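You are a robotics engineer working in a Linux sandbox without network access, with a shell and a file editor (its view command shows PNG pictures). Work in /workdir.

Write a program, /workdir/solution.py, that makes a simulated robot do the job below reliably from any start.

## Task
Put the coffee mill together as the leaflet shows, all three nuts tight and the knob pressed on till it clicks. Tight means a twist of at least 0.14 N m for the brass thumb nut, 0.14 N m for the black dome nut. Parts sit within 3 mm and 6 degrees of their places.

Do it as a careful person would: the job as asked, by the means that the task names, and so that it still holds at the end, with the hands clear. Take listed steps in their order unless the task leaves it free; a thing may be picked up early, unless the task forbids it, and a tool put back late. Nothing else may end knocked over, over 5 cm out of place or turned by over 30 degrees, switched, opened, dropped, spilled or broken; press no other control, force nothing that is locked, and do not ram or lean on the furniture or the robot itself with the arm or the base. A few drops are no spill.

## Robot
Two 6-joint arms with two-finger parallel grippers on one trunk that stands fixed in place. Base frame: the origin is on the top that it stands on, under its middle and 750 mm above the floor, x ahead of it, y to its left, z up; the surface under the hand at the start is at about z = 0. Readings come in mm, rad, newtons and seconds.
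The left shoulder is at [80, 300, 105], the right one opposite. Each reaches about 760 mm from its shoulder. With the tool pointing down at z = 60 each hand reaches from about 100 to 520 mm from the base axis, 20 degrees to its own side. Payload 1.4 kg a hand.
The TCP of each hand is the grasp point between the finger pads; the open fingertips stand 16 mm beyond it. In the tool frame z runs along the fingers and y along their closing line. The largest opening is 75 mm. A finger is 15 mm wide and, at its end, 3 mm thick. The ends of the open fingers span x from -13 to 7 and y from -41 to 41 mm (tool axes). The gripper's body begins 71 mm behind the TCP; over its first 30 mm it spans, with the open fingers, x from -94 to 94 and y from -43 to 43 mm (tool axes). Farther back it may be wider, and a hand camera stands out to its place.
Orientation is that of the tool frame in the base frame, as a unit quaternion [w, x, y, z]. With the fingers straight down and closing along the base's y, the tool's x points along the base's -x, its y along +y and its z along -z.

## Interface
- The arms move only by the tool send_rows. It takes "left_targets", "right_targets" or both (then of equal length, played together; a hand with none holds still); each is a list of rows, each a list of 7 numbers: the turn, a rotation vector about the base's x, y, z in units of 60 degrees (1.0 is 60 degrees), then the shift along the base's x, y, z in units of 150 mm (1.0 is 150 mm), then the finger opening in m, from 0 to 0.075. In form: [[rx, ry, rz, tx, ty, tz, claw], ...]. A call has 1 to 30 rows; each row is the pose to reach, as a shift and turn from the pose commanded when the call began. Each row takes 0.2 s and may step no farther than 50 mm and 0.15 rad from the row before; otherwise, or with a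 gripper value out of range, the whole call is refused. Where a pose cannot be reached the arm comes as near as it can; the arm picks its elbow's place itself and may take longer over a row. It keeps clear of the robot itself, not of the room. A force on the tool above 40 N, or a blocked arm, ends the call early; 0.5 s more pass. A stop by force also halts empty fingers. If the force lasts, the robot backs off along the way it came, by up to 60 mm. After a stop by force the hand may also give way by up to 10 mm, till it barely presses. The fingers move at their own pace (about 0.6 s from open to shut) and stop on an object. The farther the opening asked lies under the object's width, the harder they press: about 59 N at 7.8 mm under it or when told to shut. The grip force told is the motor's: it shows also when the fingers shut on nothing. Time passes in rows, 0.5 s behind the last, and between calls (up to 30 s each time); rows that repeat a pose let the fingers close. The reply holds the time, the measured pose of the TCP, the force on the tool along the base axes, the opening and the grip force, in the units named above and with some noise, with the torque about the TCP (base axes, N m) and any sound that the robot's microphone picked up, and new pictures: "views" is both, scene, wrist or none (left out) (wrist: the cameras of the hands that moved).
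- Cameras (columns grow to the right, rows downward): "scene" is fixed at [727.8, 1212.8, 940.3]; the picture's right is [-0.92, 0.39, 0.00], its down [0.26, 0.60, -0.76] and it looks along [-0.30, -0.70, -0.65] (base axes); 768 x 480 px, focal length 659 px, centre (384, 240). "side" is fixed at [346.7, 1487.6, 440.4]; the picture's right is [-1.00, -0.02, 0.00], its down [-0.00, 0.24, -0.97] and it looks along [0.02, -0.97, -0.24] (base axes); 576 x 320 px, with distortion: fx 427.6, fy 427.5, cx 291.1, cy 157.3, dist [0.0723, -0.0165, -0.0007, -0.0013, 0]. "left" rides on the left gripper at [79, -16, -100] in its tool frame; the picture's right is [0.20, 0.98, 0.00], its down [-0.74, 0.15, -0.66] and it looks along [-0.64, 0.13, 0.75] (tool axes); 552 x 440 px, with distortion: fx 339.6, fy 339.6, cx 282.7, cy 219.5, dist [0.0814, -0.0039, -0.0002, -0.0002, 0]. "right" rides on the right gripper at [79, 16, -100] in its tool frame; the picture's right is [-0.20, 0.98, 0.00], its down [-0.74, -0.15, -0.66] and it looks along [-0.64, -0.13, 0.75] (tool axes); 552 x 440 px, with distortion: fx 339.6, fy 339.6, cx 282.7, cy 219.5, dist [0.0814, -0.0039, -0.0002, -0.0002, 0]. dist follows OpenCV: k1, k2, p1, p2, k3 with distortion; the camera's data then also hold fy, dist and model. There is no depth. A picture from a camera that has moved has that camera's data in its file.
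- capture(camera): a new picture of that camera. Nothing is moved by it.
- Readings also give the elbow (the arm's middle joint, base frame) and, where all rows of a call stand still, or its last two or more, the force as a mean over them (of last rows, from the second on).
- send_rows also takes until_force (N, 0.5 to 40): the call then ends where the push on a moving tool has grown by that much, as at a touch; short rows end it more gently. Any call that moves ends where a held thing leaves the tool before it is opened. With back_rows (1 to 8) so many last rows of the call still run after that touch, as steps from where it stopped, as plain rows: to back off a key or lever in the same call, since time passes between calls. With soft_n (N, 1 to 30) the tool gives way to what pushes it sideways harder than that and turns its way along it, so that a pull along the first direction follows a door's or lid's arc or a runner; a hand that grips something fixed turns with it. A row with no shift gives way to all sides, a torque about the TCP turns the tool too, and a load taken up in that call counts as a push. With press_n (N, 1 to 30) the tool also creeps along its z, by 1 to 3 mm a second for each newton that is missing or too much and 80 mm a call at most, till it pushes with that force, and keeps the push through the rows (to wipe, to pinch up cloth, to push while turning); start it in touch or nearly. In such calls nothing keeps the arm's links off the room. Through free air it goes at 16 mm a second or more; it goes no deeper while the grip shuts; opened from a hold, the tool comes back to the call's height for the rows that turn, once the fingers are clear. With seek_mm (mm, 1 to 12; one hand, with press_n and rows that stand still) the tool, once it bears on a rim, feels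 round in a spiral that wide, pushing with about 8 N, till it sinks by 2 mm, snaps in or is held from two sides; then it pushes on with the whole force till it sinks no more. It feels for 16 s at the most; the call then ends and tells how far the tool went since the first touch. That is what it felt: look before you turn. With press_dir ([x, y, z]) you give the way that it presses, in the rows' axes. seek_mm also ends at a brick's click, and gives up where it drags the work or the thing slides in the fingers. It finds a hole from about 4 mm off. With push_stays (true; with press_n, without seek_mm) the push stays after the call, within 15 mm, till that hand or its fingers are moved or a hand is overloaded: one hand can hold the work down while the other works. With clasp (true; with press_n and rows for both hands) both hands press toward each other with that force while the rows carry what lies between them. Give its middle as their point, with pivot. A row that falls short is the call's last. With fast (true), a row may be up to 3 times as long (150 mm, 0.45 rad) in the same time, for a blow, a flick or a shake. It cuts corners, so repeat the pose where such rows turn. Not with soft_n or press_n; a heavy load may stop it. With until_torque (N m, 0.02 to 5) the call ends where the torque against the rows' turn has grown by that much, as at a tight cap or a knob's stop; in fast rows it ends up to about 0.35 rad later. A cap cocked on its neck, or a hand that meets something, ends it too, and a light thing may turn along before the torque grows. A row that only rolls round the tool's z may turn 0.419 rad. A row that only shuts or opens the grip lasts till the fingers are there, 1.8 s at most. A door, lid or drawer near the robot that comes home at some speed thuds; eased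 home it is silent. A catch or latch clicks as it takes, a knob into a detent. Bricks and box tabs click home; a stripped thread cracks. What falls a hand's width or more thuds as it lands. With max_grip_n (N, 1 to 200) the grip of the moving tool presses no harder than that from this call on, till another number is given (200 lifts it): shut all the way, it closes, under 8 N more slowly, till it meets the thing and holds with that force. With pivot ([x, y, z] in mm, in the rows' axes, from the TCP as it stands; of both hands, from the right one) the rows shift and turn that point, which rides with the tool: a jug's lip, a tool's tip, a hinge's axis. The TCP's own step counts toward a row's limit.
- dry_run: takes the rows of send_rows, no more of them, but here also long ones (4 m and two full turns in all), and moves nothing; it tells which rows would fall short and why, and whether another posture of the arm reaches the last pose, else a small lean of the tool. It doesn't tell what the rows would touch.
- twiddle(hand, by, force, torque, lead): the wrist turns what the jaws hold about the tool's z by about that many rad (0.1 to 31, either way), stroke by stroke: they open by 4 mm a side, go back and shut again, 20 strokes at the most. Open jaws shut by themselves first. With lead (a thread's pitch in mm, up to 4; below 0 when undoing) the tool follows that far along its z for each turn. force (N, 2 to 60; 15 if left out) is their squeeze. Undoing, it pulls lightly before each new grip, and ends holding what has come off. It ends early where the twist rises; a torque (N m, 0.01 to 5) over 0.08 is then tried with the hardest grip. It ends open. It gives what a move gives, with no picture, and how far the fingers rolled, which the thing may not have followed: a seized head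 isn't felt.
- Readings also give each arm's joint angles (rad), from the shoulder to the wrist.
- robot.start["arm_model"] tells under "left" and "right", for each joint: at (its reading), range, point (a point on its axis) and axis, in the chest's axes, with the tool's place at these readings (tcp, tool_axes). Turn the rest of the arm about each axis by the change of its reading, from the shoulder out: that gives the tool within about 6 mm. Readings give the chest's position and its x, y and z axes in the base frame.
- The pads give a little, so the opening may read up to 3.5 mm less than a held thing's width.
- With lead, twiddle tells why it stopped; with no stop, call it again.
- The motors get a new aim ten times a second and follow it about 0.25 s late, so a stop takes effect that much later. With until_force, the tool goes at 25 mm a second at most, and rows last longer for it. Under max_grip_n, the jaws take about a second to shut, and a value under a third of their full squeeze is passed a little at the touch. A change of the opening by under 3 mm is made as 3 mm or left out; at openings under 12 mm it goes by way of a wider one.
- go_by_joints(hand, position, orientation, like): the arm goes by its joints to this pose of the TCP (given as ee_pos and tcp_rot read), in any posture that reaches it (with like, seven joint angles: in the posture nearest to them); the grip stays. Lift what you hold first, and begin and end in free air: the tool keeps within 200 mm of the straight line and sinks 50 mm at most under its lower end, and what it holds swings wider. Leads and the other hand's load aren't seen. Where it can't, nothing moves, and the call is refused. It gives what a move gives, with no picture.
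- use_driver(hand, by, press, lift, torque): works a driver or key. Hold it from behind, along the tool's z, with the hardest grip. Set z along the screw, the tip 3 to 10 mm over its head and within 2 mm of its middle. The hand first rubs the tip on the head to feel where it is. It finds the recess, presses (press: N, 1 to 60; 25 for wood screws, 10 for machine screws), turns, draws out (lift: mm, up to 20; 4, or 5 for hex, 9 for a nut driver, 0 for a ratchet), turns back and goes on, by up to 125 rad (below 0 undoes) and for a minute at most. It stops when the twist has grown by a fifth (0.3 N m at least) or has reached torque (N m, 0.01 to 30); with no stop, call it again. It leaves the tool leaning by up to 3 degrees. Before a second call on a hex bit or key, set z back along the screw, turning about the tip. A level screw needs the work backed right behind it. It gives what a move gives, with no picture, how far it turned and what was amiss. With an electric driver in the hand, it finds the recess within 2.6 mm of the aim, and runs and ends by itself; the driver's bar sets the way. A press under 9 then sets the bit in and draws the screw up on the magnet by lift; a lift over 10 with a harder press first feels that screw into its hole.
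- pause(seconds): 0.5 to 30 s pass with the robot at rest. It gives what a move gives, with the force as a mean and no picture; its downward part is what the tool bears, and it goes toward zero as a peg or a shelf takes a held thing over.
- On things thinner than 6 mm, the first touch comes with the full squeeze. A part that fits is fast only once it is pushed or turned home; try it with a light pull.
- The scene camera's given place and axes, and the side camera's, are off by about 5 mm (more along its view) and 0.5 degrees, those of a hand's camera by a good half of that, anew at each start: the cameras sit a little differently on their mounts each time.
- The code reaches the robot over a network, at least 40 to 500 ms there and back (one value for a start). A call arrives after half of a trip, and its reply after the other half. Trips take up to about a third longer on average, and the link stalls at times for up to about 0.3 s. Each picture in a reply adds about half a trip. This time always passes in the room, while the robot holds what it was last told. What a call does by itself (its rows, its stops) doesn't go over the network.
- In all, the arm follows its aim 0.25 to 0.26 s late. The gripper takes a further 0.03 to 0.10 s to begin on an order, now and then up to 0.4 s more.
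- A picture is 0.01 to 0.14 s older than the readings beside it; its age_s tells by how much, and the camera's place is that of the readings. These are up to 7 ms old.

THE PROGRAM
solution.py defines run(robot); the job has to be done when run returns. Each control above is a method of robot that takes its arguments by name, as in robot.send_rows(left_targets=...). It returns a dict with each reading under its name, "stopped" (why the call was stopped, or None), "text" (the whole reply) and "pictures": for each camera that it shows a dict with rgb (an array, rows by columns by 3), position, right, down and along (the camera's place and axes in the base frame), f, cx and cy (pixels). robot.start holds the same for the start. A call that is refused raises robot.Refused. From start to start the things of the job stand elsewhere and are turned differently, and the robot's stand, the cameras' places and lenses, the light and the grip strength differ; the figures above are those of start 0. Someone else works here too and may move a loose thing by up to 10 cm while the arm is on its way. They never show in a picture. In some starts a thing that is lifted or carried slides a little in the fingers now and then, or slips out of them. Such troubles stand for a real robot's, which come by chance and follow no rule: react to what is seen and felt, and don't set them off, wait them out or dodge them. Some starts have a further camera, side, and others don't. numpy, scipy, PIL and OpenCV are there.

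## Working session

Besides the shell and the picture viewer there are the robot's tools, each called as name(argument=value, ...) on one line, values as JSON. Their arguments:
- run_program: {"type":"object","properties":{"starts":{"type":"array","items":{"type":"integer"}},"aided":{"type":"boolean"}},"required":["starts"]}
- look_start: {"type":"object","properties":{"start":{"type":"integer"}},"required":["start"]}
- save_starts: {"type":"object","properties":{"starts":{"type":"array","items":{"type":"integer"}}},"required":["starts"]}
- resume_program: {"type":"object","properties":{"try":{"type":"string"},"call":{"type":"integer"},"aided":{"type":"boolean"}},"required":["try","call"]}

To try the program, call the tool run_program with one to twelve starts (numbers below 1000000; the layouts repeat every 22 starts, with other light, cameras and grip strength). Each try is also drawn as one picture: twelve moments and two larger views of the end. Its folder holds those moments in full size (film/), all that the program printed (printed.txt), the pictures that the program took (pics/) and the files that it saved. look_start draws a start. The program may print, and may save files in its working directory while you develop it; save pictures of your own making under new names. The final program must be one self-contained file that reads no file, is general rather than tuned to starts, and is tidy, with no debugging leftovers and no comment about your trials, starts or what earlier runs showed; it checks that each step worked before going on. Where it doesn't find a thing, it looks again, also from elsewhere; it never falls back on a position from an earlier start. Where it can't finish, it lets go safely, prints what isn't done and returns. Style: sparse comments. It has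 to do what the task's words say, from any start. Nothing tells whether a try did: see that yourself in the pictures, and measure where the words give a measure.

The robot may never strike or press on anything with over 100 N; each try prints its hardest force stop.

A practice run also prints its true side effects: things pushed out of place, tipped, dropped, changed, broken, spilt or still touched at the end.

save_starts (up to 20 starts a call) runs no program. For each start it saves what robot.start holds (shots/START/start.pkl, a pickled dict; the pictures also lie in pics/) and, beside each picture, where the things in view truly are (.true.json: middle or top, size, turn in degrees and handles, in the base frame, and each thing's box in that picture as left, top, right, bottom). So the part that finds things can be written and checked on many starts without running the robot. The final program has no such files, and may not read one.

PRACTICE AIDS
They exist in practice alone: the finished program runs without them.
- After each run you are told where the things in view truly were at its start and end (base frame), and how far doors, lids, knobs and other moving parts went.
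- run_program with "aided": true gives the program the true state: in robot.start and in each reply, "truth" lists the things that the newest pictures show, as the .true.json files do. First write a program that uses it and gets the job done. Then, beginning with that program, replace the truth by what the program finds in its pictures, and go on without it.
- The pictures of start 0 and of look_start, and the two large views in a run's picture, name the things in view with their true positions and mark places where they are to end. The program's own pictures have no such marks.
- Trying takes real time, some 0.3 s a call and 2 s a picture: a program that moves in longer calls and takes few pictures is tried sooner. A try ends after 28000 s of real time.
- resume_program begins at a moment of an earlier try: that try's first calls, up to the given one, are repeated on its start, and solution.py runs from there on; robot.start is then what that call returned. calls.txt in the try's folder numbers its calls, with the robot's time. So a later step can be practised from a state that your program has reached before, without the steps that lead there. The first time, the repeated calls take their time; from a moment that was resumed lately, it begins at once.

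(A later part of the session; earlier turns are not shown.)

```bash
cd /workdir && cat src/50_arm.py
```

```text
# ---------------------------------------------------------------- the arms

DOWN = np.diag([-1.0, 1.0, -1.0])
UPPER, FORE, CROOK = 264.03, math.hypot(244.98, 60.03), math.atan2(60.03, 244.98)
FLANGE = pose((-44, 0, -166.3), DOWN)
STIFFNESS = vec(80, 80, 80, 10.5, 10.5, 10) * 1000
FRICTION = vec(2, 3, 4, 4, 4, 5) / 1000
LEVER = vec(350, 350, 350, 240, 170, 90)
WANDER = adjoint(pose((0, 0, -80))) @ spread(0.9, 0.25) @ adjoint(pose((0, 0, -80))).T
FREE = np.inf
RAISED = vec(0, -0.35, 1.3, 1.2, 0, 0)


class Stuck(Exception):
    """A step could not be done."""


class Slipped(Stuck):
    """A held part has left the fingers."""


def links(q):
    a, b, c, d = rz(q[0]), ry(q[1]), ry(q[2] - PI / 2), ry(q[3] - PI / 2)
    return [pose(a[:, 0] * 20, a), pose(b[:, 2] * UPPER, b), pose(c @ (244.98, 0, 60.03), c), pose(d[:, 2] * -74, d),
            pose(R=rx(q[4])), pose(R=rz(q[5])) @ FLANGE]


def sag_terms(q):
    """Rows of: link, axis and how much of each unknown sag this posture brings about."""
    lean, fore = q[1] + q[2] + q[3] - PI, math.sin(q[1] + q[2] - CROOK)
    return [(0, 2, q[0]), (1, 1, math.sin(q[1])), (1, 1, fore), (2, 1, fore), (3, 1, math.sin(lean)),
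            (4, 0, math.cos(lean) * math.sin(q[4]))]


def hand_turn(heading, lean=0.0, bank=0.0):
    """Tool axes for fingers that point down, leant forward along the heading and banked across it."""
    return rz(heading) @ ry(-lean) @ rz(bank) @ DOWN


def quaternion_turn(q):
    return Rotation.from_quat(np.roll(q, -1)).as_matrix()


class Arm:
    """One arm. Joint values q are as read; poses are where the tool truly is believed to be."""

    def __init__(self, robot, name, belief):
        self.robot, self.name, self.belief = robot, name, belief
        self.side = 1 if name == "left" else -1
        start = robot.start
        model = start["arm_model"][name]
        self.base = pose(np.add(start["chest position"], [*model["point"][0][:2], 0]).round())
        self.lo, self.hi = np.sort([self.from_readings(v) for v in np.transpose(model["range"])], 0)
        self.errors = [belief.add(spread(mm, deg)) for mm, deg in (
            ((7, 7, 3), (0.5, 0.8, 1.3)), ((4, 1, 2), (0.3, 1.3, 0.3)), (2, (0.3, 1.3, 0.3)),
            ((3, 1, 2), (0.3, 2.2, 0.3)), (1.5, (2.2, 0.3, 0.3)), (1, (0.3, 0.3, 2.2)), ((1.5, 1.5, 3), 0.3))]
        self.sag = belief.add(spread(vec(0.25, 0.6, 0.5) * DEG, (0.5, 0.6, 0.6)))
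        self.wander = belief.add(WANDER)
        self.read(start)
        self.aim, self.bias, self.visited, self.opening = self.q, np.zeros(6), self.q, OPEN
        self.held, self.held_width, self.load, self.heard = None, 0.0, 0.0, ""
        self.rest = RAISED + vec(1.1 if name == "left" else -0.5, 0, 0, 0, 0, 0)
        mount = inv(self.forward(self.q)) @ Picture(start["pictures"][name]).given
        self.mount = belief.add(spread((1.9, 1.9, 3.5), 0.35), mount)

    def from_readings(self, j):
        return vec(-self.side * j[0], j[1], j[3], j[4], self.side * (j[5] - PI / 2), self.side * j[6])

    def read(self, reply):
        q = self.from_readings(reply[self.name + "_joint angles"])
        J = self.jacobian(q)[:3]
        miss = np.subtract(reply[self.name + "_ee_pos"], self.forward(q)[:3, 3])
        self.q = q + J.T @ np.linalg.solve(J @ J.T + 1e4 * np.eye(3), miss)
        self.width, self.squeeze = reply[self.name + "_width"], reply[self.name + "_grip_force"]
        self.force = np.array(reply.get(self.name + "_mean force", reply[self.name + "_force"]))
        self.torque = np.array(reply[self.name + "_torque"])

    def frames(self, q, corrected=False):
        T, out = self.base, []
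        bend = np.zeros((7, 3))
        if corrected:
            for (link, axis, share), size in zip(sag_terms(q), self.sag.total):
                bend[link, axis] += share * size
        for k, link in enumerate(links(q) + [np.eye(4)]):
            if corrected:
                T = T @ self.errors[k].T @ pose(R=rot(bend[k])) if k < 5 else T @ self.errors[k].T
            out.append(T)
            T = T @ link
        return out

    def forward(self, q):
        return self.frames(q)[-1]

    def jacobian(self, q, point=None):
        frames = np.array(self.frames(q))
        axes = frames[range(6), :3, (2, 1, 1, 1, 0, 2)]
        point = frames[-1, :3, 3] if point is None else point
        return np.vstack([np.cross(axes, point - frames[:6, :3, 3]).T, axes.T])

    def backward(self, T):
        """Joint values of the flawless arm for a pose, or for an array of poses."""
        M = T[..., :3, :3] * (-1, 1, -1)
        x, y, z = np.moveaxis(T[..., :3, 3] + M @ (44, 0, 166.3) - self.base[:3, 3], -1, 0)
        swing = np.arctan2(y, x)
        c, s = np.cos(swing)[..., None], np.sin(swing)[..., None]
        ahead, across = c * M[..., 0, :] + s * M[..., 1, :], c * M[..., 1, :] - s * M[..., 0, :]
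        lean = np.arctan2(ahead[..., 2], M[..., 2, 2])
        x, z = np.hypot(x, y) - 20 + 74 * np.sin(lean), z + 74 * np.cos(lean)
        far = np.clip(np.hypot(x, z), 60, UPPER + FORE - 1e-3)
        shoulder = np.arctan2(x, z) - np.arccos((UPPER ** 2 + far ** 2 - FORE ** 2) / (2 * UPPER * far))
        elbow = PI + CROOK - np.arccos((UPPER ** 2 + FORE ** 2 - far ** 2) / (2 * UPPER * FORE))
        return np.stack([swing, shoulder, elbow, lean + PI - shoulder - elbow,
                         -np.arcsin(np.clip(across[..., 2], -1, 1)), np.arctan2(across[..., 0], across[..., 1])], -1)

    def leeway(self, q):
        return np.minimum(np.minimum(q - self.lo, self.hi - q).min(-1), q[..., 2] - CROOK - 0.12)

    def strain(self, q):
        """How awkward a posture is; infinite near the joints' limits."""
        leeway = self.leeway(q)
        cost = 0.15 * q[..., 5] ** 2 + 0.6 * q[..., 4] ** 2 + 0.04 / np.maximum(leeway, 0.01)
        return np.where(leeway > 0.04, cost, np.inf)

    def place(self, q):
        return self.frames(q, True)[-1] @ self.wander.T

    def solve(self, T, margin=0.02):
        """The joint values that bring the tool to T, or None."""
        guess = T
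        for n in range(3):
            q = self.backward(guess)
            if self.leeway(q) < margin - (0.2, 0.02, 0)[n]:
                return None
            if n < 2:
                guess = T @ inv(self.place(q)) @ self.forward(q)
        return q

    def tool(self):
        moved = norm((self.q - self.visited) * LEVER)
        self.belief.fade(self.wander, math.exp(-moved / 700), WANDER)
        self.visited = self.q
        frames = self.frames(self.q, True)
        U, back = Uncertain(frames[-1]), inv(frames[-1])
        for node, T in zip(self.errors, frames):
            U.J[:, node.at] = adjoint(back @ T)
        for k, (link, axis, share) in enumerate(sag_terms(self.q)):
            U.J[:, self.sag.at.start + k] = share * U.J[:, self.errors[link].at.start + 3 + axis]
        return U @ self.wander.value()

    def camera(self):
        return self.tool() @ self.mount.value()

    @property
    def T(self):
        return self.place(self.q)

    def rows(self, aims, openings=None):
        rows, origin = [], self.forward(self.aim)
        for q, opening in zip(aims, openings or [self.opening] * len(aims)):
            T = self.forward(q)
            turn, shift = rotvec(T[:3, :3] @ origin[:3, :3].T) / (60 * DEG), (T[:3, 3] - origin[:3, 3]) / 150
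            rows.append([*map(float, turn), *map(float, shift), opening / 1000])
        return {self.name + "_targets": rows}

    def allowed(self, path):
        """Whether the robot's own check lets the arm through these joint values, coming from above."""
        top = RAISED + path[0] * (1, 0, 0, 0, 0, 1)
        aims = [*np.linspace(self.aim, top, 6)[1:], *np.linspace(top, path[0], 5)[1:], *path[1:]]
        return "meet" not in self.robot.dry_run(**self.rows(aims))["text"]

    def send(self, aims, openings=None, **options):
        """Play joint aims as rows. False if the call ended early."""
        aims = [np.clip(q, self.lo + 0.004, self.hi - 0.004) for q in aims]
        reply = self.robot.send_rows(**self.rows(aims, openings), **options)
        self.read(reply)
        self.aim, self.opening = aims[-1], openings[-1] if openings else self.opening
        self.heard += reply["text"]
        whole = not reply["stopped"] and "out of reach" not in reply["text"]
        if not whole:
            self.anchor(self.q + self.lead(self.q))
        if self.held and abs(self.width - self.held_width) > 5:
            raise Slipped(f"the {self.held.name} slipped out of the fingers")
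        return whole

    def anchor(self, q):
        """Go to joint values by an absolute command, so that the aim is known exactly."""
        q = np.clip(q, self.lo + 0.01, self.hi - 0.01)
        T = self.forward(q)
        like = [-self.side * q[0], q[1], 0, q[2], q[3], self.side * q[4] + PI / 2, self.side * q[5]]
        turn = np.roll(Rotation.from_matrix(T[:3, :3]).as_quat(), 1)
        try:
            self.read(self.robot.go_by_joints(hand=self.name, position=T[:3, 3].tolist(), orientation=turn.tolist(),
                                              like=[float(v) for v in like]))
            self.aim = q
        except self.robot.Refused:
            self.aim = self.q

    def play(self, aims, pace=40.0, **options):
        """Go through joint aims, at most `pace` mm a row."""
        rows, q = [], self.aim
        for goal in aims:
            n = max(1, math.ceil(norm((goal - q) * LEVER) / (1.5 * pace)))
            while True:
                way = [q + (goal - q) * k / n for k in range(n + 1)]
                poses = [self.forward(v) for v in way]
                steps = np.array([twist(a, b) for a, b in zip(poses, poses[1:])])
                worst = max(np.linalg.norm(steps[:, :3], axis=1).max() / pace,
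                            np.linalg.norm(steps[:, 3:], axis=1).max() / min(0.14, 0.04 + pace / 100))
                if worst <= 1:
                    break
                n = max(n + 1, math.ceil(n * worst))
            rows, q = rows + way[1:], goal
        rows.append(rows[-1])
        return all(self.send(rows[k:k + 30], **options) for k in range(0, len(rows), 30))

    def lead(self, q):
        """How far the aim must lead the joints to bear the load."""
        return self.bias + (self.jacobian(q)[2] * self.load / STIFFNESS if self.load else 0)

    def follow(self, path, pace=40.0, **options):
        """Go through joint values, aiming past each by what friction and load hold back."""
        aims = [b + self.lead(b) + FRICTION * np.tanh((b - a) / 0.002) for a, b in zip([self.q] + path, path)]
        return self.play(aims, pace, **options)

    def straight(self, start, goal, gap=12.0, margin=0.01):
        """Joint values along the straight way between two poses, or None."""
        w = rotvec(goal[:3, :3] @ start[:3, :3].T)
        d = goal[:3, 3] - start[:3, 3]
        n = max(1, math.ceil(max(norm(d), 150 * norm(w)) / gap))
        path = []
        for k in range(1, n + 1):
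            path.append(self.solve(pose(start[:3, 3] + d * k / n, rot(w * k / n) @ start[:3, :3]), margin))
            if path[-1] is None:
                return None
        return path

    def line(self, goal, pace=12.0, **options):
        path = self.straight(self.T, goal, max(pace, 6.0) * 0.95, 0.005)
        if path is None:
            raise Stuck(f"the {self.name} hand cannot reach")
        return self.follow(path, pace, **options)

    def miss(self, goal, point):
        return apply(goal, point) - apply(self.T, point)

    def settle(self, goal, within=0.5, point=(0, 0, 10), tries=3, counts=(1, 1, 1)):
        """Nudge the aim till a point of the tool is where the goal has it, along the axes that count."""
        for _ in range(tries):
            q = self.solve(goal, 0.005)
            if q is None or norm(self.miss(goal, point) * counts) < within and norm(twist(self.T, goal)[3:]) < 0.02:
                return
            error = np.clip(q - self.q, -0.03, 0.03)
            lead = np.clip(self.aim - self.q, -0.05, 0.05)
            wanted = self.bias + 0.7 * FRICTION * np.tanh(error / 0.001)
            lead = np.where((wanted - lead) * error > 0, wanted, lead)
            if not self.play([self.q + lead + 0.8 * error]):
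                return
            self.bias = np.clip(self.bias + 0.15 * (self.aim - self.q - self.bias), -0.03, 0.03)

    def yielded(self, q, force, point):
        """How far the aim must lead the joints to press with this force at a point of the tool."""
        return force @ self.jacobian(q, apply(self.forward(q), point))[:3] / STIFFNESS

    def jaws(self, opening, force=200):
        self.send([self.aim] * 4, [float(min(max(opening, 0.0), OPEN))] * 4, max_grip_n=force)
```

```bash
cd /workdir && cat src/60_world.py src/70_search.py
```

```text
# ---------------------------------------------------------------- the table and what is on it

SEEN = 0.56
ON_TABLE = spread((3, 3, 0.1), (0.1, 0.1, 3))
SKIN = finger_skin()
MAST = 52.0
MIDWAY = vec(0, -0.18, 1.5, 1.33, 0, 0)


def about(point, cov):
    A = adjoint(pose(point))
    return A @ cov @ A.T


class Thing:
    """A part, or the easel. Its pose counts from its parent: an arm, another thing or the table (None)."""

    def __init__(self, belief, name, solid):
        self.belief, self.name, self.kind, self.solid = belief, name, name.split()[0], solid
        self.node, self.parent, self.known, self.done = belief.add(ON_TABLE), None, False, False
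        self.slack, self.hint = ON_TABLE, None
        self.skin = solid.P[np.unique(np.round(solid.P / 6), axis=0, return_index=True)[1]]

    def tool(self):
        return self.node.value() if self.parent is None else self.parent.tool() @ self.node.value()

    @property
    def T(self):
        return self.node.T if self.parent is None else self.parent.T @ self.node.T

    @property
    def middle(self):
        return apply(self.T, self.solid.middle)

    def hang(self, parent, slack):
        U = self.tool()
        self.belief.assign(self.node, U if parent is None else parent.tool().inverse() @ U)
        self.parent, self.slack = parent, slack

    def put(self, T, cov, parent=None, slack=ON_TABLE):
        self.belief.reset(self.node, T, cov)
        self.parent, self.slack, self.known = parent, slack, True

    def lay(self, T, mm):
        """Note that it lies on the table about as T has it."""
        stance = max(self.solid.stances, key=lambda R: R[2, 2] * T[2, 2] + norm(R[2, :2]) * norm(T[2, :2]))
        if abs(stance[2, 2]) < 0.99:
            yaw = bearing(T[:3, 2])
        else:
            yaw = bearing(T[:3, 1]) - PI / 2
        T = self.solid.resting(*apply(T, self.solid.middle)[:2], rz(yaw) @ stance)
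        self.put(T, self.solid.sliding(T, mm, 4), None, self.solid.sliding(T, 3, 4))

    def lose(self, near):
        self.parent, self.known, self.done, self.hint = None, False, False, near

    def on(self, other):
        return self is other or isinstance(self.parent, Thing) and self.parent.on(other)


def balls(arm, q, width):
    """Middles and radii of balls that cover an arm; the hand's come first, and their number."""
    frames = arm.frames(q, True)
    y, half = -17.0 * arm.side, max(32.0, width / 2 + 8)
    hand = [(a, b, -79, 19) for a in (-78, -55, -32, -10) for b in np.linspace(-half, half, 5)]
    hand += [(87, y, -107, 21), (50, y, -112, 10), (15, y, -118, 10), (-44, 0, -118, 32), (-44, 0, -160, 32)]
    fingers = [np.c_[(SKIN + (0, width / 2, 0)) * (1, s, 1), np.zeros(len(SKIN))] for s in (1, -1)]
    hand = np.vstack(fingers + [hand])
    shoulder, elbow, wrist = (frames[k][:3, 3] for k in (1, 2, 3))
    P = np.vstack([apply(frames[6] @ arm.wander.T, hand[:, :3]), apply(frames[4], [(45, 0, 0), (70, 0, 0), (0, 0, 38)]),
                   np.linspace(wrist, elbow, 6), np.linspace(elbow, shoulder, 6)[1:4]])
    return P, np.r_[hand[:, 3], 33, 33, 33, 38, [42] * 8], len(hand) + 2


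def outer_balls(arm, q, width):
    P, r, _ = balls(arm, q, width)
    some = (r > 0) | (np.arange(len(r)) % 5 == 0)
    return np.vstack([np.c_[P[some], np.maximum(r[some], 5)], [*arm.base[:3, 3], 60]])


def apart(a, b):
    return (cdist(a[:, :3], b[:, :3]) - a[:, 3:] - b[:, 3]).min()


def segment_distance(P, a, b):
    t = np.clip((P - a) @ (b - a) / ((b - a) @ (b - a)), 0, 1)
    return np.linalg.norm(P - a - t[:, None] * (b - a), axis=1)


def explore(arm, ends, free, rng):
    """Grow random trees of postures from both ends till they meet. Gives the way after the first end, or None."""
    trees = [[(q, [q])] for q in ends]

    def grow(tree, goal, most):
        q, way = min(tree, key=lambda node: norm((node[0] - goal) * LEVER))
        new = q + (goal - q) * min(1.0, most / (norm((goal - q) * LEVER) + 1e-6))
        if arm.leeway(new) > min(0.02, arm.leeway(q)) and free(q, new):
            tree.append((new, way + [new]))
            return True
        return False

    for n in range(900):
        tree, other = trees[n % 2], trees[1 - n % 2]
        goal = RAISED + (ends[0] + (ends[1] - ends[0]) * rng.random()) * (1, 0, 0, 0, 0, 1)
        goal = (goal if n % 6 < 4 else ends[n % 2]) + rng.normal(size=6) * 130 / LEVER
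        if grow(tree, goal, rng.uniform(30, 130)) and grow(other, tree[-1][0], np.inf):
            way = trees[0][-1][1] + trees[1][-1][1][-2::-1]
            for k in range(len(way) - 2, 0, -1):
                if norm((way[k + 1] - way[k - 1]) * LEVER) < 260 and free(way[k - 1], way[k + 1]):
                    del way[k]
            return way[1:]
    return None


class World:
    def __init__(self, robot):
        self.robot, self.belief, self.solids = robot, Belief(), kit()
        self.left, self.right = self.arms = [Arm(robot, name, self.belief) for name in ("left", "right")]
        names = ["easel", "body", "drawer", "hopper", "lid", "block", "spindle", "crank", "ring", "wheel", "knob",
                 "dome", "nut 1", "nut 2"]
        self.things = {name: Thing(self.belief, name, self.solids[name.split()[0]]) for name in names}
        self.fixed = {name: self.belief.add(spread((4, 4, 8), 0.5), Picture(data).given)
                      for name, data in robot.start["pictures"].items() if name not in ("left", "right")}
        self.fingers = [Solid([finger(s)], 2) for s in (1, -1)]
        self.slide = Solid([box(*SLIDE)], 8, 4)
        self.jaws = Solid([finger(1, OPEN), finger(-1, OPEN)], 1)
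        self.jaws.keep_edges(self.jaws.P[:, 2] > np.where(self.jaws.P[:, 0] > 0, -48, -40))
        self.rng = np.random.default_rng(1)

    def __getitem__(self, name):
        return self.things[name]

    def other(self, arm):
        return self.right if arm is self.left else self.left

    # ------------------------------------------------------------ room to move

    def obstacles(self, arm=None, skip=()):
        return [(t.solid, t.T) for t in self.things.values()
                if t.known and t not in skip and (arm is None or t.parent is not arm)]

    def rooms(self, arm, path, width, load=None, obstacles=None, floor=0.0, alone=False):
        """For each posture, the least gap between the arm, with a load (thing, pose in the tool), and anything else."""
        points, own, post = [], [], arm.base[:3, 3]
        for q in path:
            P, r, hand = balls(arm, q, width)
            if load:
                extra = apply(arm.place(q) @ load[1], load[0].skin)
                P, r, hand = np.vstack([extra, P]), np.r_[np.zeros(len(extra)), r], hand + len(extra)
            own.append((np.minimum(segment_distance(P[:hand], post * (1, 1, 0), post) - 58,
                                   segment_distance(P[:hand], post, P[-4]) - 46) - r[:hand]).min())
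            points.append(P)
        P, r = np.vstack(points), np.tile(r, len(path))
        gap = np.minimum(P[:, 2] - floor, np.hypot(P[:, 0], P[:, 1]) - MAST)
        other = self.other(arm)
        Q = outer_balls(other, other.rest if alone else other.q, other.width)
        near = np.all((P > Q[:, :3].min(0) - 150) & (P < Q[:, :3].max(0) + 150), 1)
        if near.any():
            gap[near] = np.minimum(gap[near], (cdist(P[near], Q[:, :3]) - Q[:, 3]).min(1) - 10)
        for solid, T in self.obstacles(arm) if obstacles is None else obstacles:
            near = np.linalg.norm(P - apply(T, solid.middle), axis=1) - r < solid.radius + 40
            if near.any():
                gap[near] = np.minimum(gap[near], solid.distance(apply(inv(T), P[near])))
        return np.minimum((gap - r).reshape(len(path), -1).min(1), own)

    def room(self, *arguments, **options):
        return self.rooms(*arguments, **options).min()

    def carried(self, arm):
        return arm.held and (arm.held, arm.held.node.T)

    def route(self, arm, goal):
        """Joint values to pass on the way to a goal, high above the table where the way is long."""
        width, load, obstacles = max(arm.width, arm.opening), self.carried(arm), self.obstacles(arm)
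        ends = np.array([arm.q, goal])
        have = self.rooms(arm, ends, width, load, obstacles) - 1.5

        def free(a, b):
            path = np.linspace(a, b, 2 + int(norm((b - a) * LEVER) / 18))
            need = np.minimum((have + slope * cdist(path * LEVER, ends * LEVER)).min(1), most)
            return np.all(self.rooms(arm, path, width, load, obstacles) > need)

        def raised(q):
            low, high = (v + q * (1, 0, 0, 0, 0, 1) for v in (MIDWAY, RAISED))
            return [q + (low - q) * t for t in (0, 0.2, 0.4, 0.7)] + list(np.linspace(low, high, 4))

        def aloft(q):
            T = arm.place(q)
            P = apply(T, [(0, 0, TIP), (87, 0, -107)])
            return min(P[0, 2], P[1, 2] - 21, apply(T @ load[1], load[0].skin)[:, 2].min() if load else np.inf) > 135

        for slope, most in ((0.08, 20), (0.03, 12), (0, 5)):
            if norm((goal - arm.q) * LEVER) < 160 and free(arm.q, goal):
                return [goal]
            options = [[v for n, v in enumerate(raised(q)) if (n == 7 or aloft(v)) and free(q, v)] for q in ends]
            for (_, a), (_, b) in sorted(itertools.product(*map(enumerate, options)), key=lambda p: p[0][0] + p[1][0]):
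                if free(a, b):
                    return [a, b, goal]
            way = explore(arm, ends, free, self.rng)
            if way:
                return way
        raise Stuck(f"no free way for the {arm.name} arm")

    def travel(self, arm, goal, alone=True):
        """Take the arm to joint values; the other arm first makes way unless both are at work."""
        if goal is None:
            raise Stuck(f"the {arm.name} hand cannot reach")
        if alone:
            self.park(self.other(arm))
        for _ in range(3):
            way = self.route(arm, goal)
            whole = arm.follow([b for a, b in zip([arm.q] + way, way[:-1]) if norm(b - a) > 0.01] + [goal])
            if whole or norm((goal - arm.q) * LEVER) < 25:
                return
        raise Stuck(f"the {arm.name} arm is held up")

    def park(self, arm):
        if norm((arm.q - arm.rest) * LEVER) > 30:
            self.travel(arm, arm.rest, False)

    def rise(self, arm, height):
        """Lift the hand straight up, or as nearly so as the arm allows."""
        for way in (UP, unit(UP - arm.T[:3, 2]), -arm.T[:3, 2]):
            for share in (1, 0.7):
                path = arm.straight(arm.T, shifted(arm.T, way * height * share), 9, 0.005)
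                if path:
                    arm.follow(path, 10)
                    return

    def attach(self, arm, thing, point):
        """Note that the fingers have shut on a point of a thing, which centres and squares it."""
        thing.hang(arm, about(point, spread(1.2, 2.5)))
        arm.held, arm.held_width = thing, arm.width
        T = thing.node.T
        at_point = inv(T) @ pose(apply(T, point))
        A = adjoint(at_point)
        self.belief.loosen(thing.node, A @ spread((0.4, 2, 0.3), (1.5, 0.5, 2)) @ A.T)
        U, axis = thing.node.value() @ at_point, T[:3, 2]
        square = pose(U.T[:3, 3] * (1, 0, 1), rot(np.cross(axis, unit(axis * (1, 0, 1)))))
        self.belief.tell(U, square, (FREE, 0.3, FREE), (1.0 if abs(axis[1]) < 0.2 else FREE, FREE, FREE))

    def spin(self, yaw):
        """Note that the spindle has been turned so that the crank points about this way."""
        node = self["spindle"].node
        node.T = node.T @ flat(0, 0, yaw - yaw_of(self["crank"].T))
        self.belief.loosen(node, spread(0.0, (0, 0, 10)))

    # ------------------------------------------------------------ looking

    def hands(self, camera, arm=None):
        """The grippers' parts as (solid, pose in the camera's axes, margin)."""
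        found = []
        for a in self.arms:
            grow, tool = (0.6 if a is arm else 12), inv(camera) @ a.T
            found += [(f, tool @ pose((0, s * a.width / 2, 0)), grow) for f, s in zip(self.fingers, (1, -1))]
            found.append((self.slide, tool, grow))
        return found

    def screens(self, camera, arm=None, skip=None):
        """All that may hide a thing."""
        return self.hands(camera, arm) + [(t.solid, inv(camera) @ t.T, -0.3 if t.parent or skip and skip.parent else 1.0)
                                          for t in self.things.values() if t.known and t is not skip]

    def measure(self, pic, camera, thing, arm=None, slack=None, need=SEEN):
        """Refine a thing's pose, and the camera's, on one picture. Gives the fit, or None."""
        slack = thing.slack if slack is None else slack
        U = camera().inverse() @ thing.tool()
        fit = locate(pic, thing.solid, U.T, self.belief.spread(U) + slack, self.screens(camera().T, arm, thing),
                     self.rng)
        if fit is None or fit.score < need * thing.solid.crisp:
            return None
        info, pull = fit.blunted()
        fit.moved = self.belief.surprise(U, fit.T, info, pull) > 18
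        if fit.moved:
            self.belief.loosen(thing.node, slack)
        self.belief.update(U, fit.T, info, pull)
        return fit

    def snap(self, arm):
        return Picture(self.robot.capture(camera=arm.name)["pictures"][arm.name])

    def sight(self, pic, arm, thing):
        """Measure a thing; where it isn't as expected, allow for a greater shift."""
        return (self.measure(pic, arm.camera, thing, arm) or
                self.measure(pic, arm.camera, thing, arm, 16 * thing.slack, SEEN + 0.08))

    def look(self, arm, *things, keen=()):
        """Take a picture and refine what the hand holds, then the given things, large ones first."""
        pic, things = self.snap(arm), sorted({*things, *keen} - {arm.held}, key=lambda t: (-t.solid.radius, t.name))
        fits = {arm.held: self.sight(pic, arm, arm.held)} if arm.held else {}
        for t in things:
            if t.known:
                fits[t] = self.sight(pic, arm, t) if t in keen else self.measure(pic, arm.camera, t, arm)
        return fits

    def near(self, point):
        return [t for t in self.things.values() if t.known and t.name != "easel" and not (t.done and t.name == "ring")
                and norm((t.middle - point) * (1, 1, 0.5)) < 130 + t.solid.radius]

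    def watch(self, arm, part=None, surely=False):
        """Look at what the hand holds and, with a part given, at all that is joined to that."""
        root = part
        while root and isinstance(root.parent, Thing):
            root = root.parent
        joined = [t for t in self.things.values() if t.on(root) and not (t.name == "ring" and self["hopper"].done)]
        fits = self.look(arm, *joined, keen=[part] * surely)
        if surely and not any(fits.get(t) for t in joined) and not self.check(arm, root):
            raise Stuck(f"the {root.name} is not where it was")

    def check(self, arm, thing):
        """Whether a thing is about where it was thought to be; if not, it counts as lost."""
        if self.look(arm, *self.near(thing.middle), keen=[thing]).get(thing):
            return True
        back, toward = arm.q, unit((thing.middle - arm.base[:3, 3]) * (1, 1, 0))
        for side in (0.7, -0.7):
            q = self.vantage(arm, thing.middle, rz(side) @ toward - 1.2 * UP, 130 + thing.solid.radius, [thing])
            if q is not None:
                self.travel(arm, q, False)
                if self.look(arm, *self.near(thing.middle), keen=[thing]).get(thing):
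                    self.travel(arm, back, False)
                    return True
        thing.lose(thing.middle)
        return False

    def vantage(self, arm, point, wish, far=190.0, skip=()):
        """A posture from which the hand camera sees a point, looking as nearly along `wish` as it can."""
        mount, options = arm.mount.T, []
        ray = mount[:3, :3] @ unit(vec(0, -0.3, 1))
        for heading, lean, d in itertools.product(np.arange(24) * PI / 12, np.arange(-30, 61, 10) * DEG, (1, 1.3, 1.7)):
            R = hand_turn(heading, lean)
            q = arm.solve(pose(point - R @ (mount[:3, 3] + ray * far * d), R), 0.06)
            if q is not None:
                options.append((math.acos(min(1, unit(wish) @ R @ ray)) + 0.5 * (d - 1) + 0.1 * arm.strain(q), q))
        obstacles, load = self.obstacles(arm), self.carried(arm)
        for _, q in sorted(options, key=lambda o: o[0]):
            eye = apply(arm.place(q), mount[:3, 3])
            if any(solid.hides(apply(inv(T), [point]), apply(inv(T), eye))[0] for solid, T in self.obstacles(arm, skip)):
                continue
            if self.room(arm, [q], max(arm.width, arm.opening), load, obstacles) > 14:
                return q
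        return None

    def gauge_camera(self, arm, pic):
        """Correct the hand camera's place by the outline of the open fingers."""
        U = arm.mount.value().inverse()
        fit = locate(pic, self.jaws, U.T, self.belief.spread(U) + spread(0.3, 0.1), (), self.rng)
        if fit and fit.score > 0.6:
            self.belief.update(U, fit.T, *fit.blunted())
            return True
        return False


# ---------------------------------------------------------------- finding things

GLARE = (-0.09, 0.03, 0.35)
TINTS = {  # how much greener, warmer and brighter than the table round it a thing looks
    "easel": [GLARE, (-0.1, -0.15, -0.1)], "body": [(-0.08, 0.05, -0.15), (-0.07, 0.2, -0.55)],
    "drawer": [(-0.03, 0.48, 0.05), (-0.05, 0.35, -0.5)], "hopper": [(-0.11, 0.8, -0.7), (-0.09, 0.5, -0.4)],
    "lid": [(-0.08, 0.7, -0.3), (-0.06, 0.45, 0.2), GLARE], "block": [(-0.03, 0.36, 0.22)],
    "spindle": [(-0.04, 0.05, -0.3), GLARE], "crank": [(-0.08, 0, 0), GLARE], "ring": [(-0.05, 0, -0.2), GLARE],
    "wheel": [(-0.08, 0.02, -0.25)], "knob": [(-0.11, 0.34, -0.52)], "dome": [(-0.07, 0, -0.5)],
    "nut": [(0.09, 0.55, -0.15), (0, 0.3, 0.3), GLARE]}
TINT_SPREAD = vec(0.025, 0.13, 0.25)


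class View:
    """A picture, with the camera's pose as it was when the picture was taken."""

    def __init__(self, world, pic, camera, arm=None):
        self.world, self.pic, self.camera = world, pic, camera.T
        self.cov, self.rigid = world.belief.spread(camera), world.hands(camera.T, arm)
        r, g, b = np.moveaxis(pic.tone, 2, 0)
        self.tints = (np.dstack([g - (r + b) / 2, r - b, (r + g + b) / 3]) / TINT_SPREAD).astype(np.float32)
        self.robot = np.zeros(pic.size[::-1], np.uint8)
        columns = [(*a.base[:2, 3], z, 42) for a in world.arms for z in (0, 50, 100)]
        columns += [(0, 0, z, MAST if z < 60 else 25) for z in range(0, 400, 25)]
        for *p, radius in np.vstack([columns] + [outer_balls(a, a.q, a.width) for a in world.arms if a is not arm]):
            C = apply(inv(self.camera), p)
            if C[2] > 1.5 * radius:
                cv2.circle(self.robot, pic.project(C).astype(int).tolist(), int(radius * pic.focal[0] / C[2]), 1, -1)

    def screens(self, thing):
        return self.rigid + [(t.solid, inv(self.camera) @ t.T, 1.0) for t in self.world.things.values()
                             if t.known and t is not thing]

    def bare(self, thing):
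        """Which pixels show neither the robot nor anything known."""
        taken = self.robot.copy()
        for solid, T, _ in self.screens(thing):
            P = apply(T, solid.shell)
            if np.any(P[:, 2] > 25):
                cv2.fillConvexPoly(taken, cv2.convexHull(self.pic.project(P[P[:, 2] > 25]).astype(np.int32)), 1)
        return 1 - cv2.dilate(taken, np.ones((3, 3)))

    def spots(self, thing, bare, centre, reach, count):
        """Places within reach of a centre where the table has a patch of a thing's size and tint."""
        solid = thing.solid
        size = min(solid.hi[:2] - solid.lo[:2]) / 2
        fine = math.ceil(size / 12)
        n = math.ceil((reach + 2.5 * size) / (size / 4))
        ticks = (np.arange(-n * fine, n * fine) + 0.5) * size / 4 / fine
        P = np.dstack([*np.meshgrid(centre[0] + ticks, centre[1] + ticks), np.full((len(ticks),) * 2, 0.6 * size)])
        P[..., 2] = min(solid.middle[2] * 1.2, 1.3 * size)
        C = apply(inv(self.camera), P)
        uv = self.pic.project(C)
        valid = self.pic.within(uv) & (C[..., 2] > 50) & (self.pic.sample(bare, uv) > 0)
        if valid.sum() < 10:
            return []
        patch = self.pic.sample(self.tints, uv)
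        green = np.percentile(patch[valid, 0], 75)
        patch[~valid] = np.median(patch[valid & (np.abs(patch[..., 0] - green) <= 1)], 0)
        patch, P = (cv2.resize(a, (2 * n, 2 * n), interpolation=cv2.INTER_AREA) for a in (patch, P))
        table = cv2.medianBlur(np.clip(patch * 8 + (128, 128, 0), 0, 255).astype(np.uint8), 21) / 8 - (16, 16, 0)
        change = cv2.GaussianBlur(patch - table, (0, 0), 2)
        scores = []
        for tint in TINTS[thing.kind] / TINT_SPREAD:
            along = change @ unit(tint)
            aside = np.linalg.norm(change - along[..., None] * unit(tint), axis=2)
            scores.append(np.tanh(along / norm(tint)) - 0.5 * aside / norm(tint))
        score = np.max(scores, 0) - 0.2 * np.maximum(0.6 * green - table[..., 0], 0)
        score[np.linalg.norm(P[..., :2] - centre[:2], axis=2) > reach] = -1
        return [P[int(v) + n, int(u) + n, :2] for value, (u, v) in peaks(score, count, 4) if value > 0.1]

    def flaw(self, thing, T, bare):
        """How badly the colours inside and round an outline suit a thing that lies on the table."""
        pic, solid = self.pic, thing.solid
        uv = pic.project(apply(T, solid.hull))
        pad = 7 + 0.05 * np.ptp(uv, axis=0).max()
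        uv = np.stack(np.meshgrid(*np.linspace(uv.min(0) - pad, uv.max(0) + pad, 30).T), -1).reshape(-1, 2)
        uv = uv[pic.within(uv) & (pic.sample(bare, uv) > 0)]
        far = norm(apply(T, solid.middle))
        P, eye, pixel = apply(inv(T), pic.rays(uv) * (far + 2 * solid.radius)), inv(T)[:3, 3], far / pic.focal[0]
        inside, around = solid.hides(P, eye), solid.hides(P, eye, pad * pixel) & ~solid.hides(P, eye, 2.5 * pixel)
        if inside.sum() < 5 or around.sum() < 5:
            return 1.0
        inside, around = pic.sample(self.tints, uv[inside]), pic.sample(self.tints, uv[around])
        table = np.median(around, 0)
        miss = np.linalg.norm(np.median(inside, 0) - table - TINTS[thing.kind] / TINT_SPREAD, axis=1).min()
        mixed = np.mean((np.abs(around[:, 0] - table[0]) > 1.4) | (around[:, 1] > table[1] + 2))
        return 0.1 * max(miss - 1.3, 0) + 0.4 * mixed + 0.15 * max(2 - table[0], 0)

    def examine(self, thing, spot, bare, attitudes):
        """The best fit of a thing near a spot of the table, with its worth; or None."""
        pic, solid, back, starts = self.pic, thing.solid, inv(self.camera), []
        middle = apply(back, (*spot, solid.middle[2]))
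        pixels = solid.radius * pic.focal[0] / norm(middle)
        screens = [s for s in self.screens(thing) if overlaps(solid, pose(middle - solid.middle), *s[:2])]
        for R in attitudes:
            T = back @ solid.resting(*spot, R)
            line = Outline(pic, solid, T, screens, 120)
            if line.shown > 0.4 * line.whole:
                score, shift = peaks(line.slide(T, int(4 + 0.6 * pixels), min(5, 1 + int(pixels / 30))), 1)[0]
                ray = self.camera[:3, :3] @ pic.rays(pic.project(apply(T, solid.middle)) + shift)
                drop = apply(self.camera @ T, solid.middle)[2] - self.camera[2, 3]
                starts.append((score, back @ solid.resting(*(self.camera[:3, 3] + ray * drop / ray[2])[:2], R)))
        fits = []
        for _, T in sorted(starts, key=lambda s: -s[0])[:4]:
            A = adjoint(inv(T))
            cov = A @ self.cov @ A.T + solid.sliding(self.camera @ T, 30, 10) + spread(0.5, 0.5)
            fit = Fit(pic, solid, T, T, cov, screens, (2 + pixels / 25, 2.5, 1.5, 1.0))
            if fit.part > 0.4:
                fit.worth = fit.score / solid.crisp ** 0.5 - 0.01 * fit.surprise - 0.2 * max(0.8 - fit.part, 0)
                fit.worth -= self.flaw(thing, fit.T, bare)
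                fits.append(fit)
        return max(fits, key=lambda f: f.worth, default=None)

    def sightings(self, thing, centre, reach, attitudes, count=4):
        bare = self.bare(thing)
        fits = (self.examine(thing, spot, bare, attitudes) for spot in self.spots(thing, bare, centre, reach, count))
        return sorted(filter(None, fits), key=lambda f: -f.worth)
```

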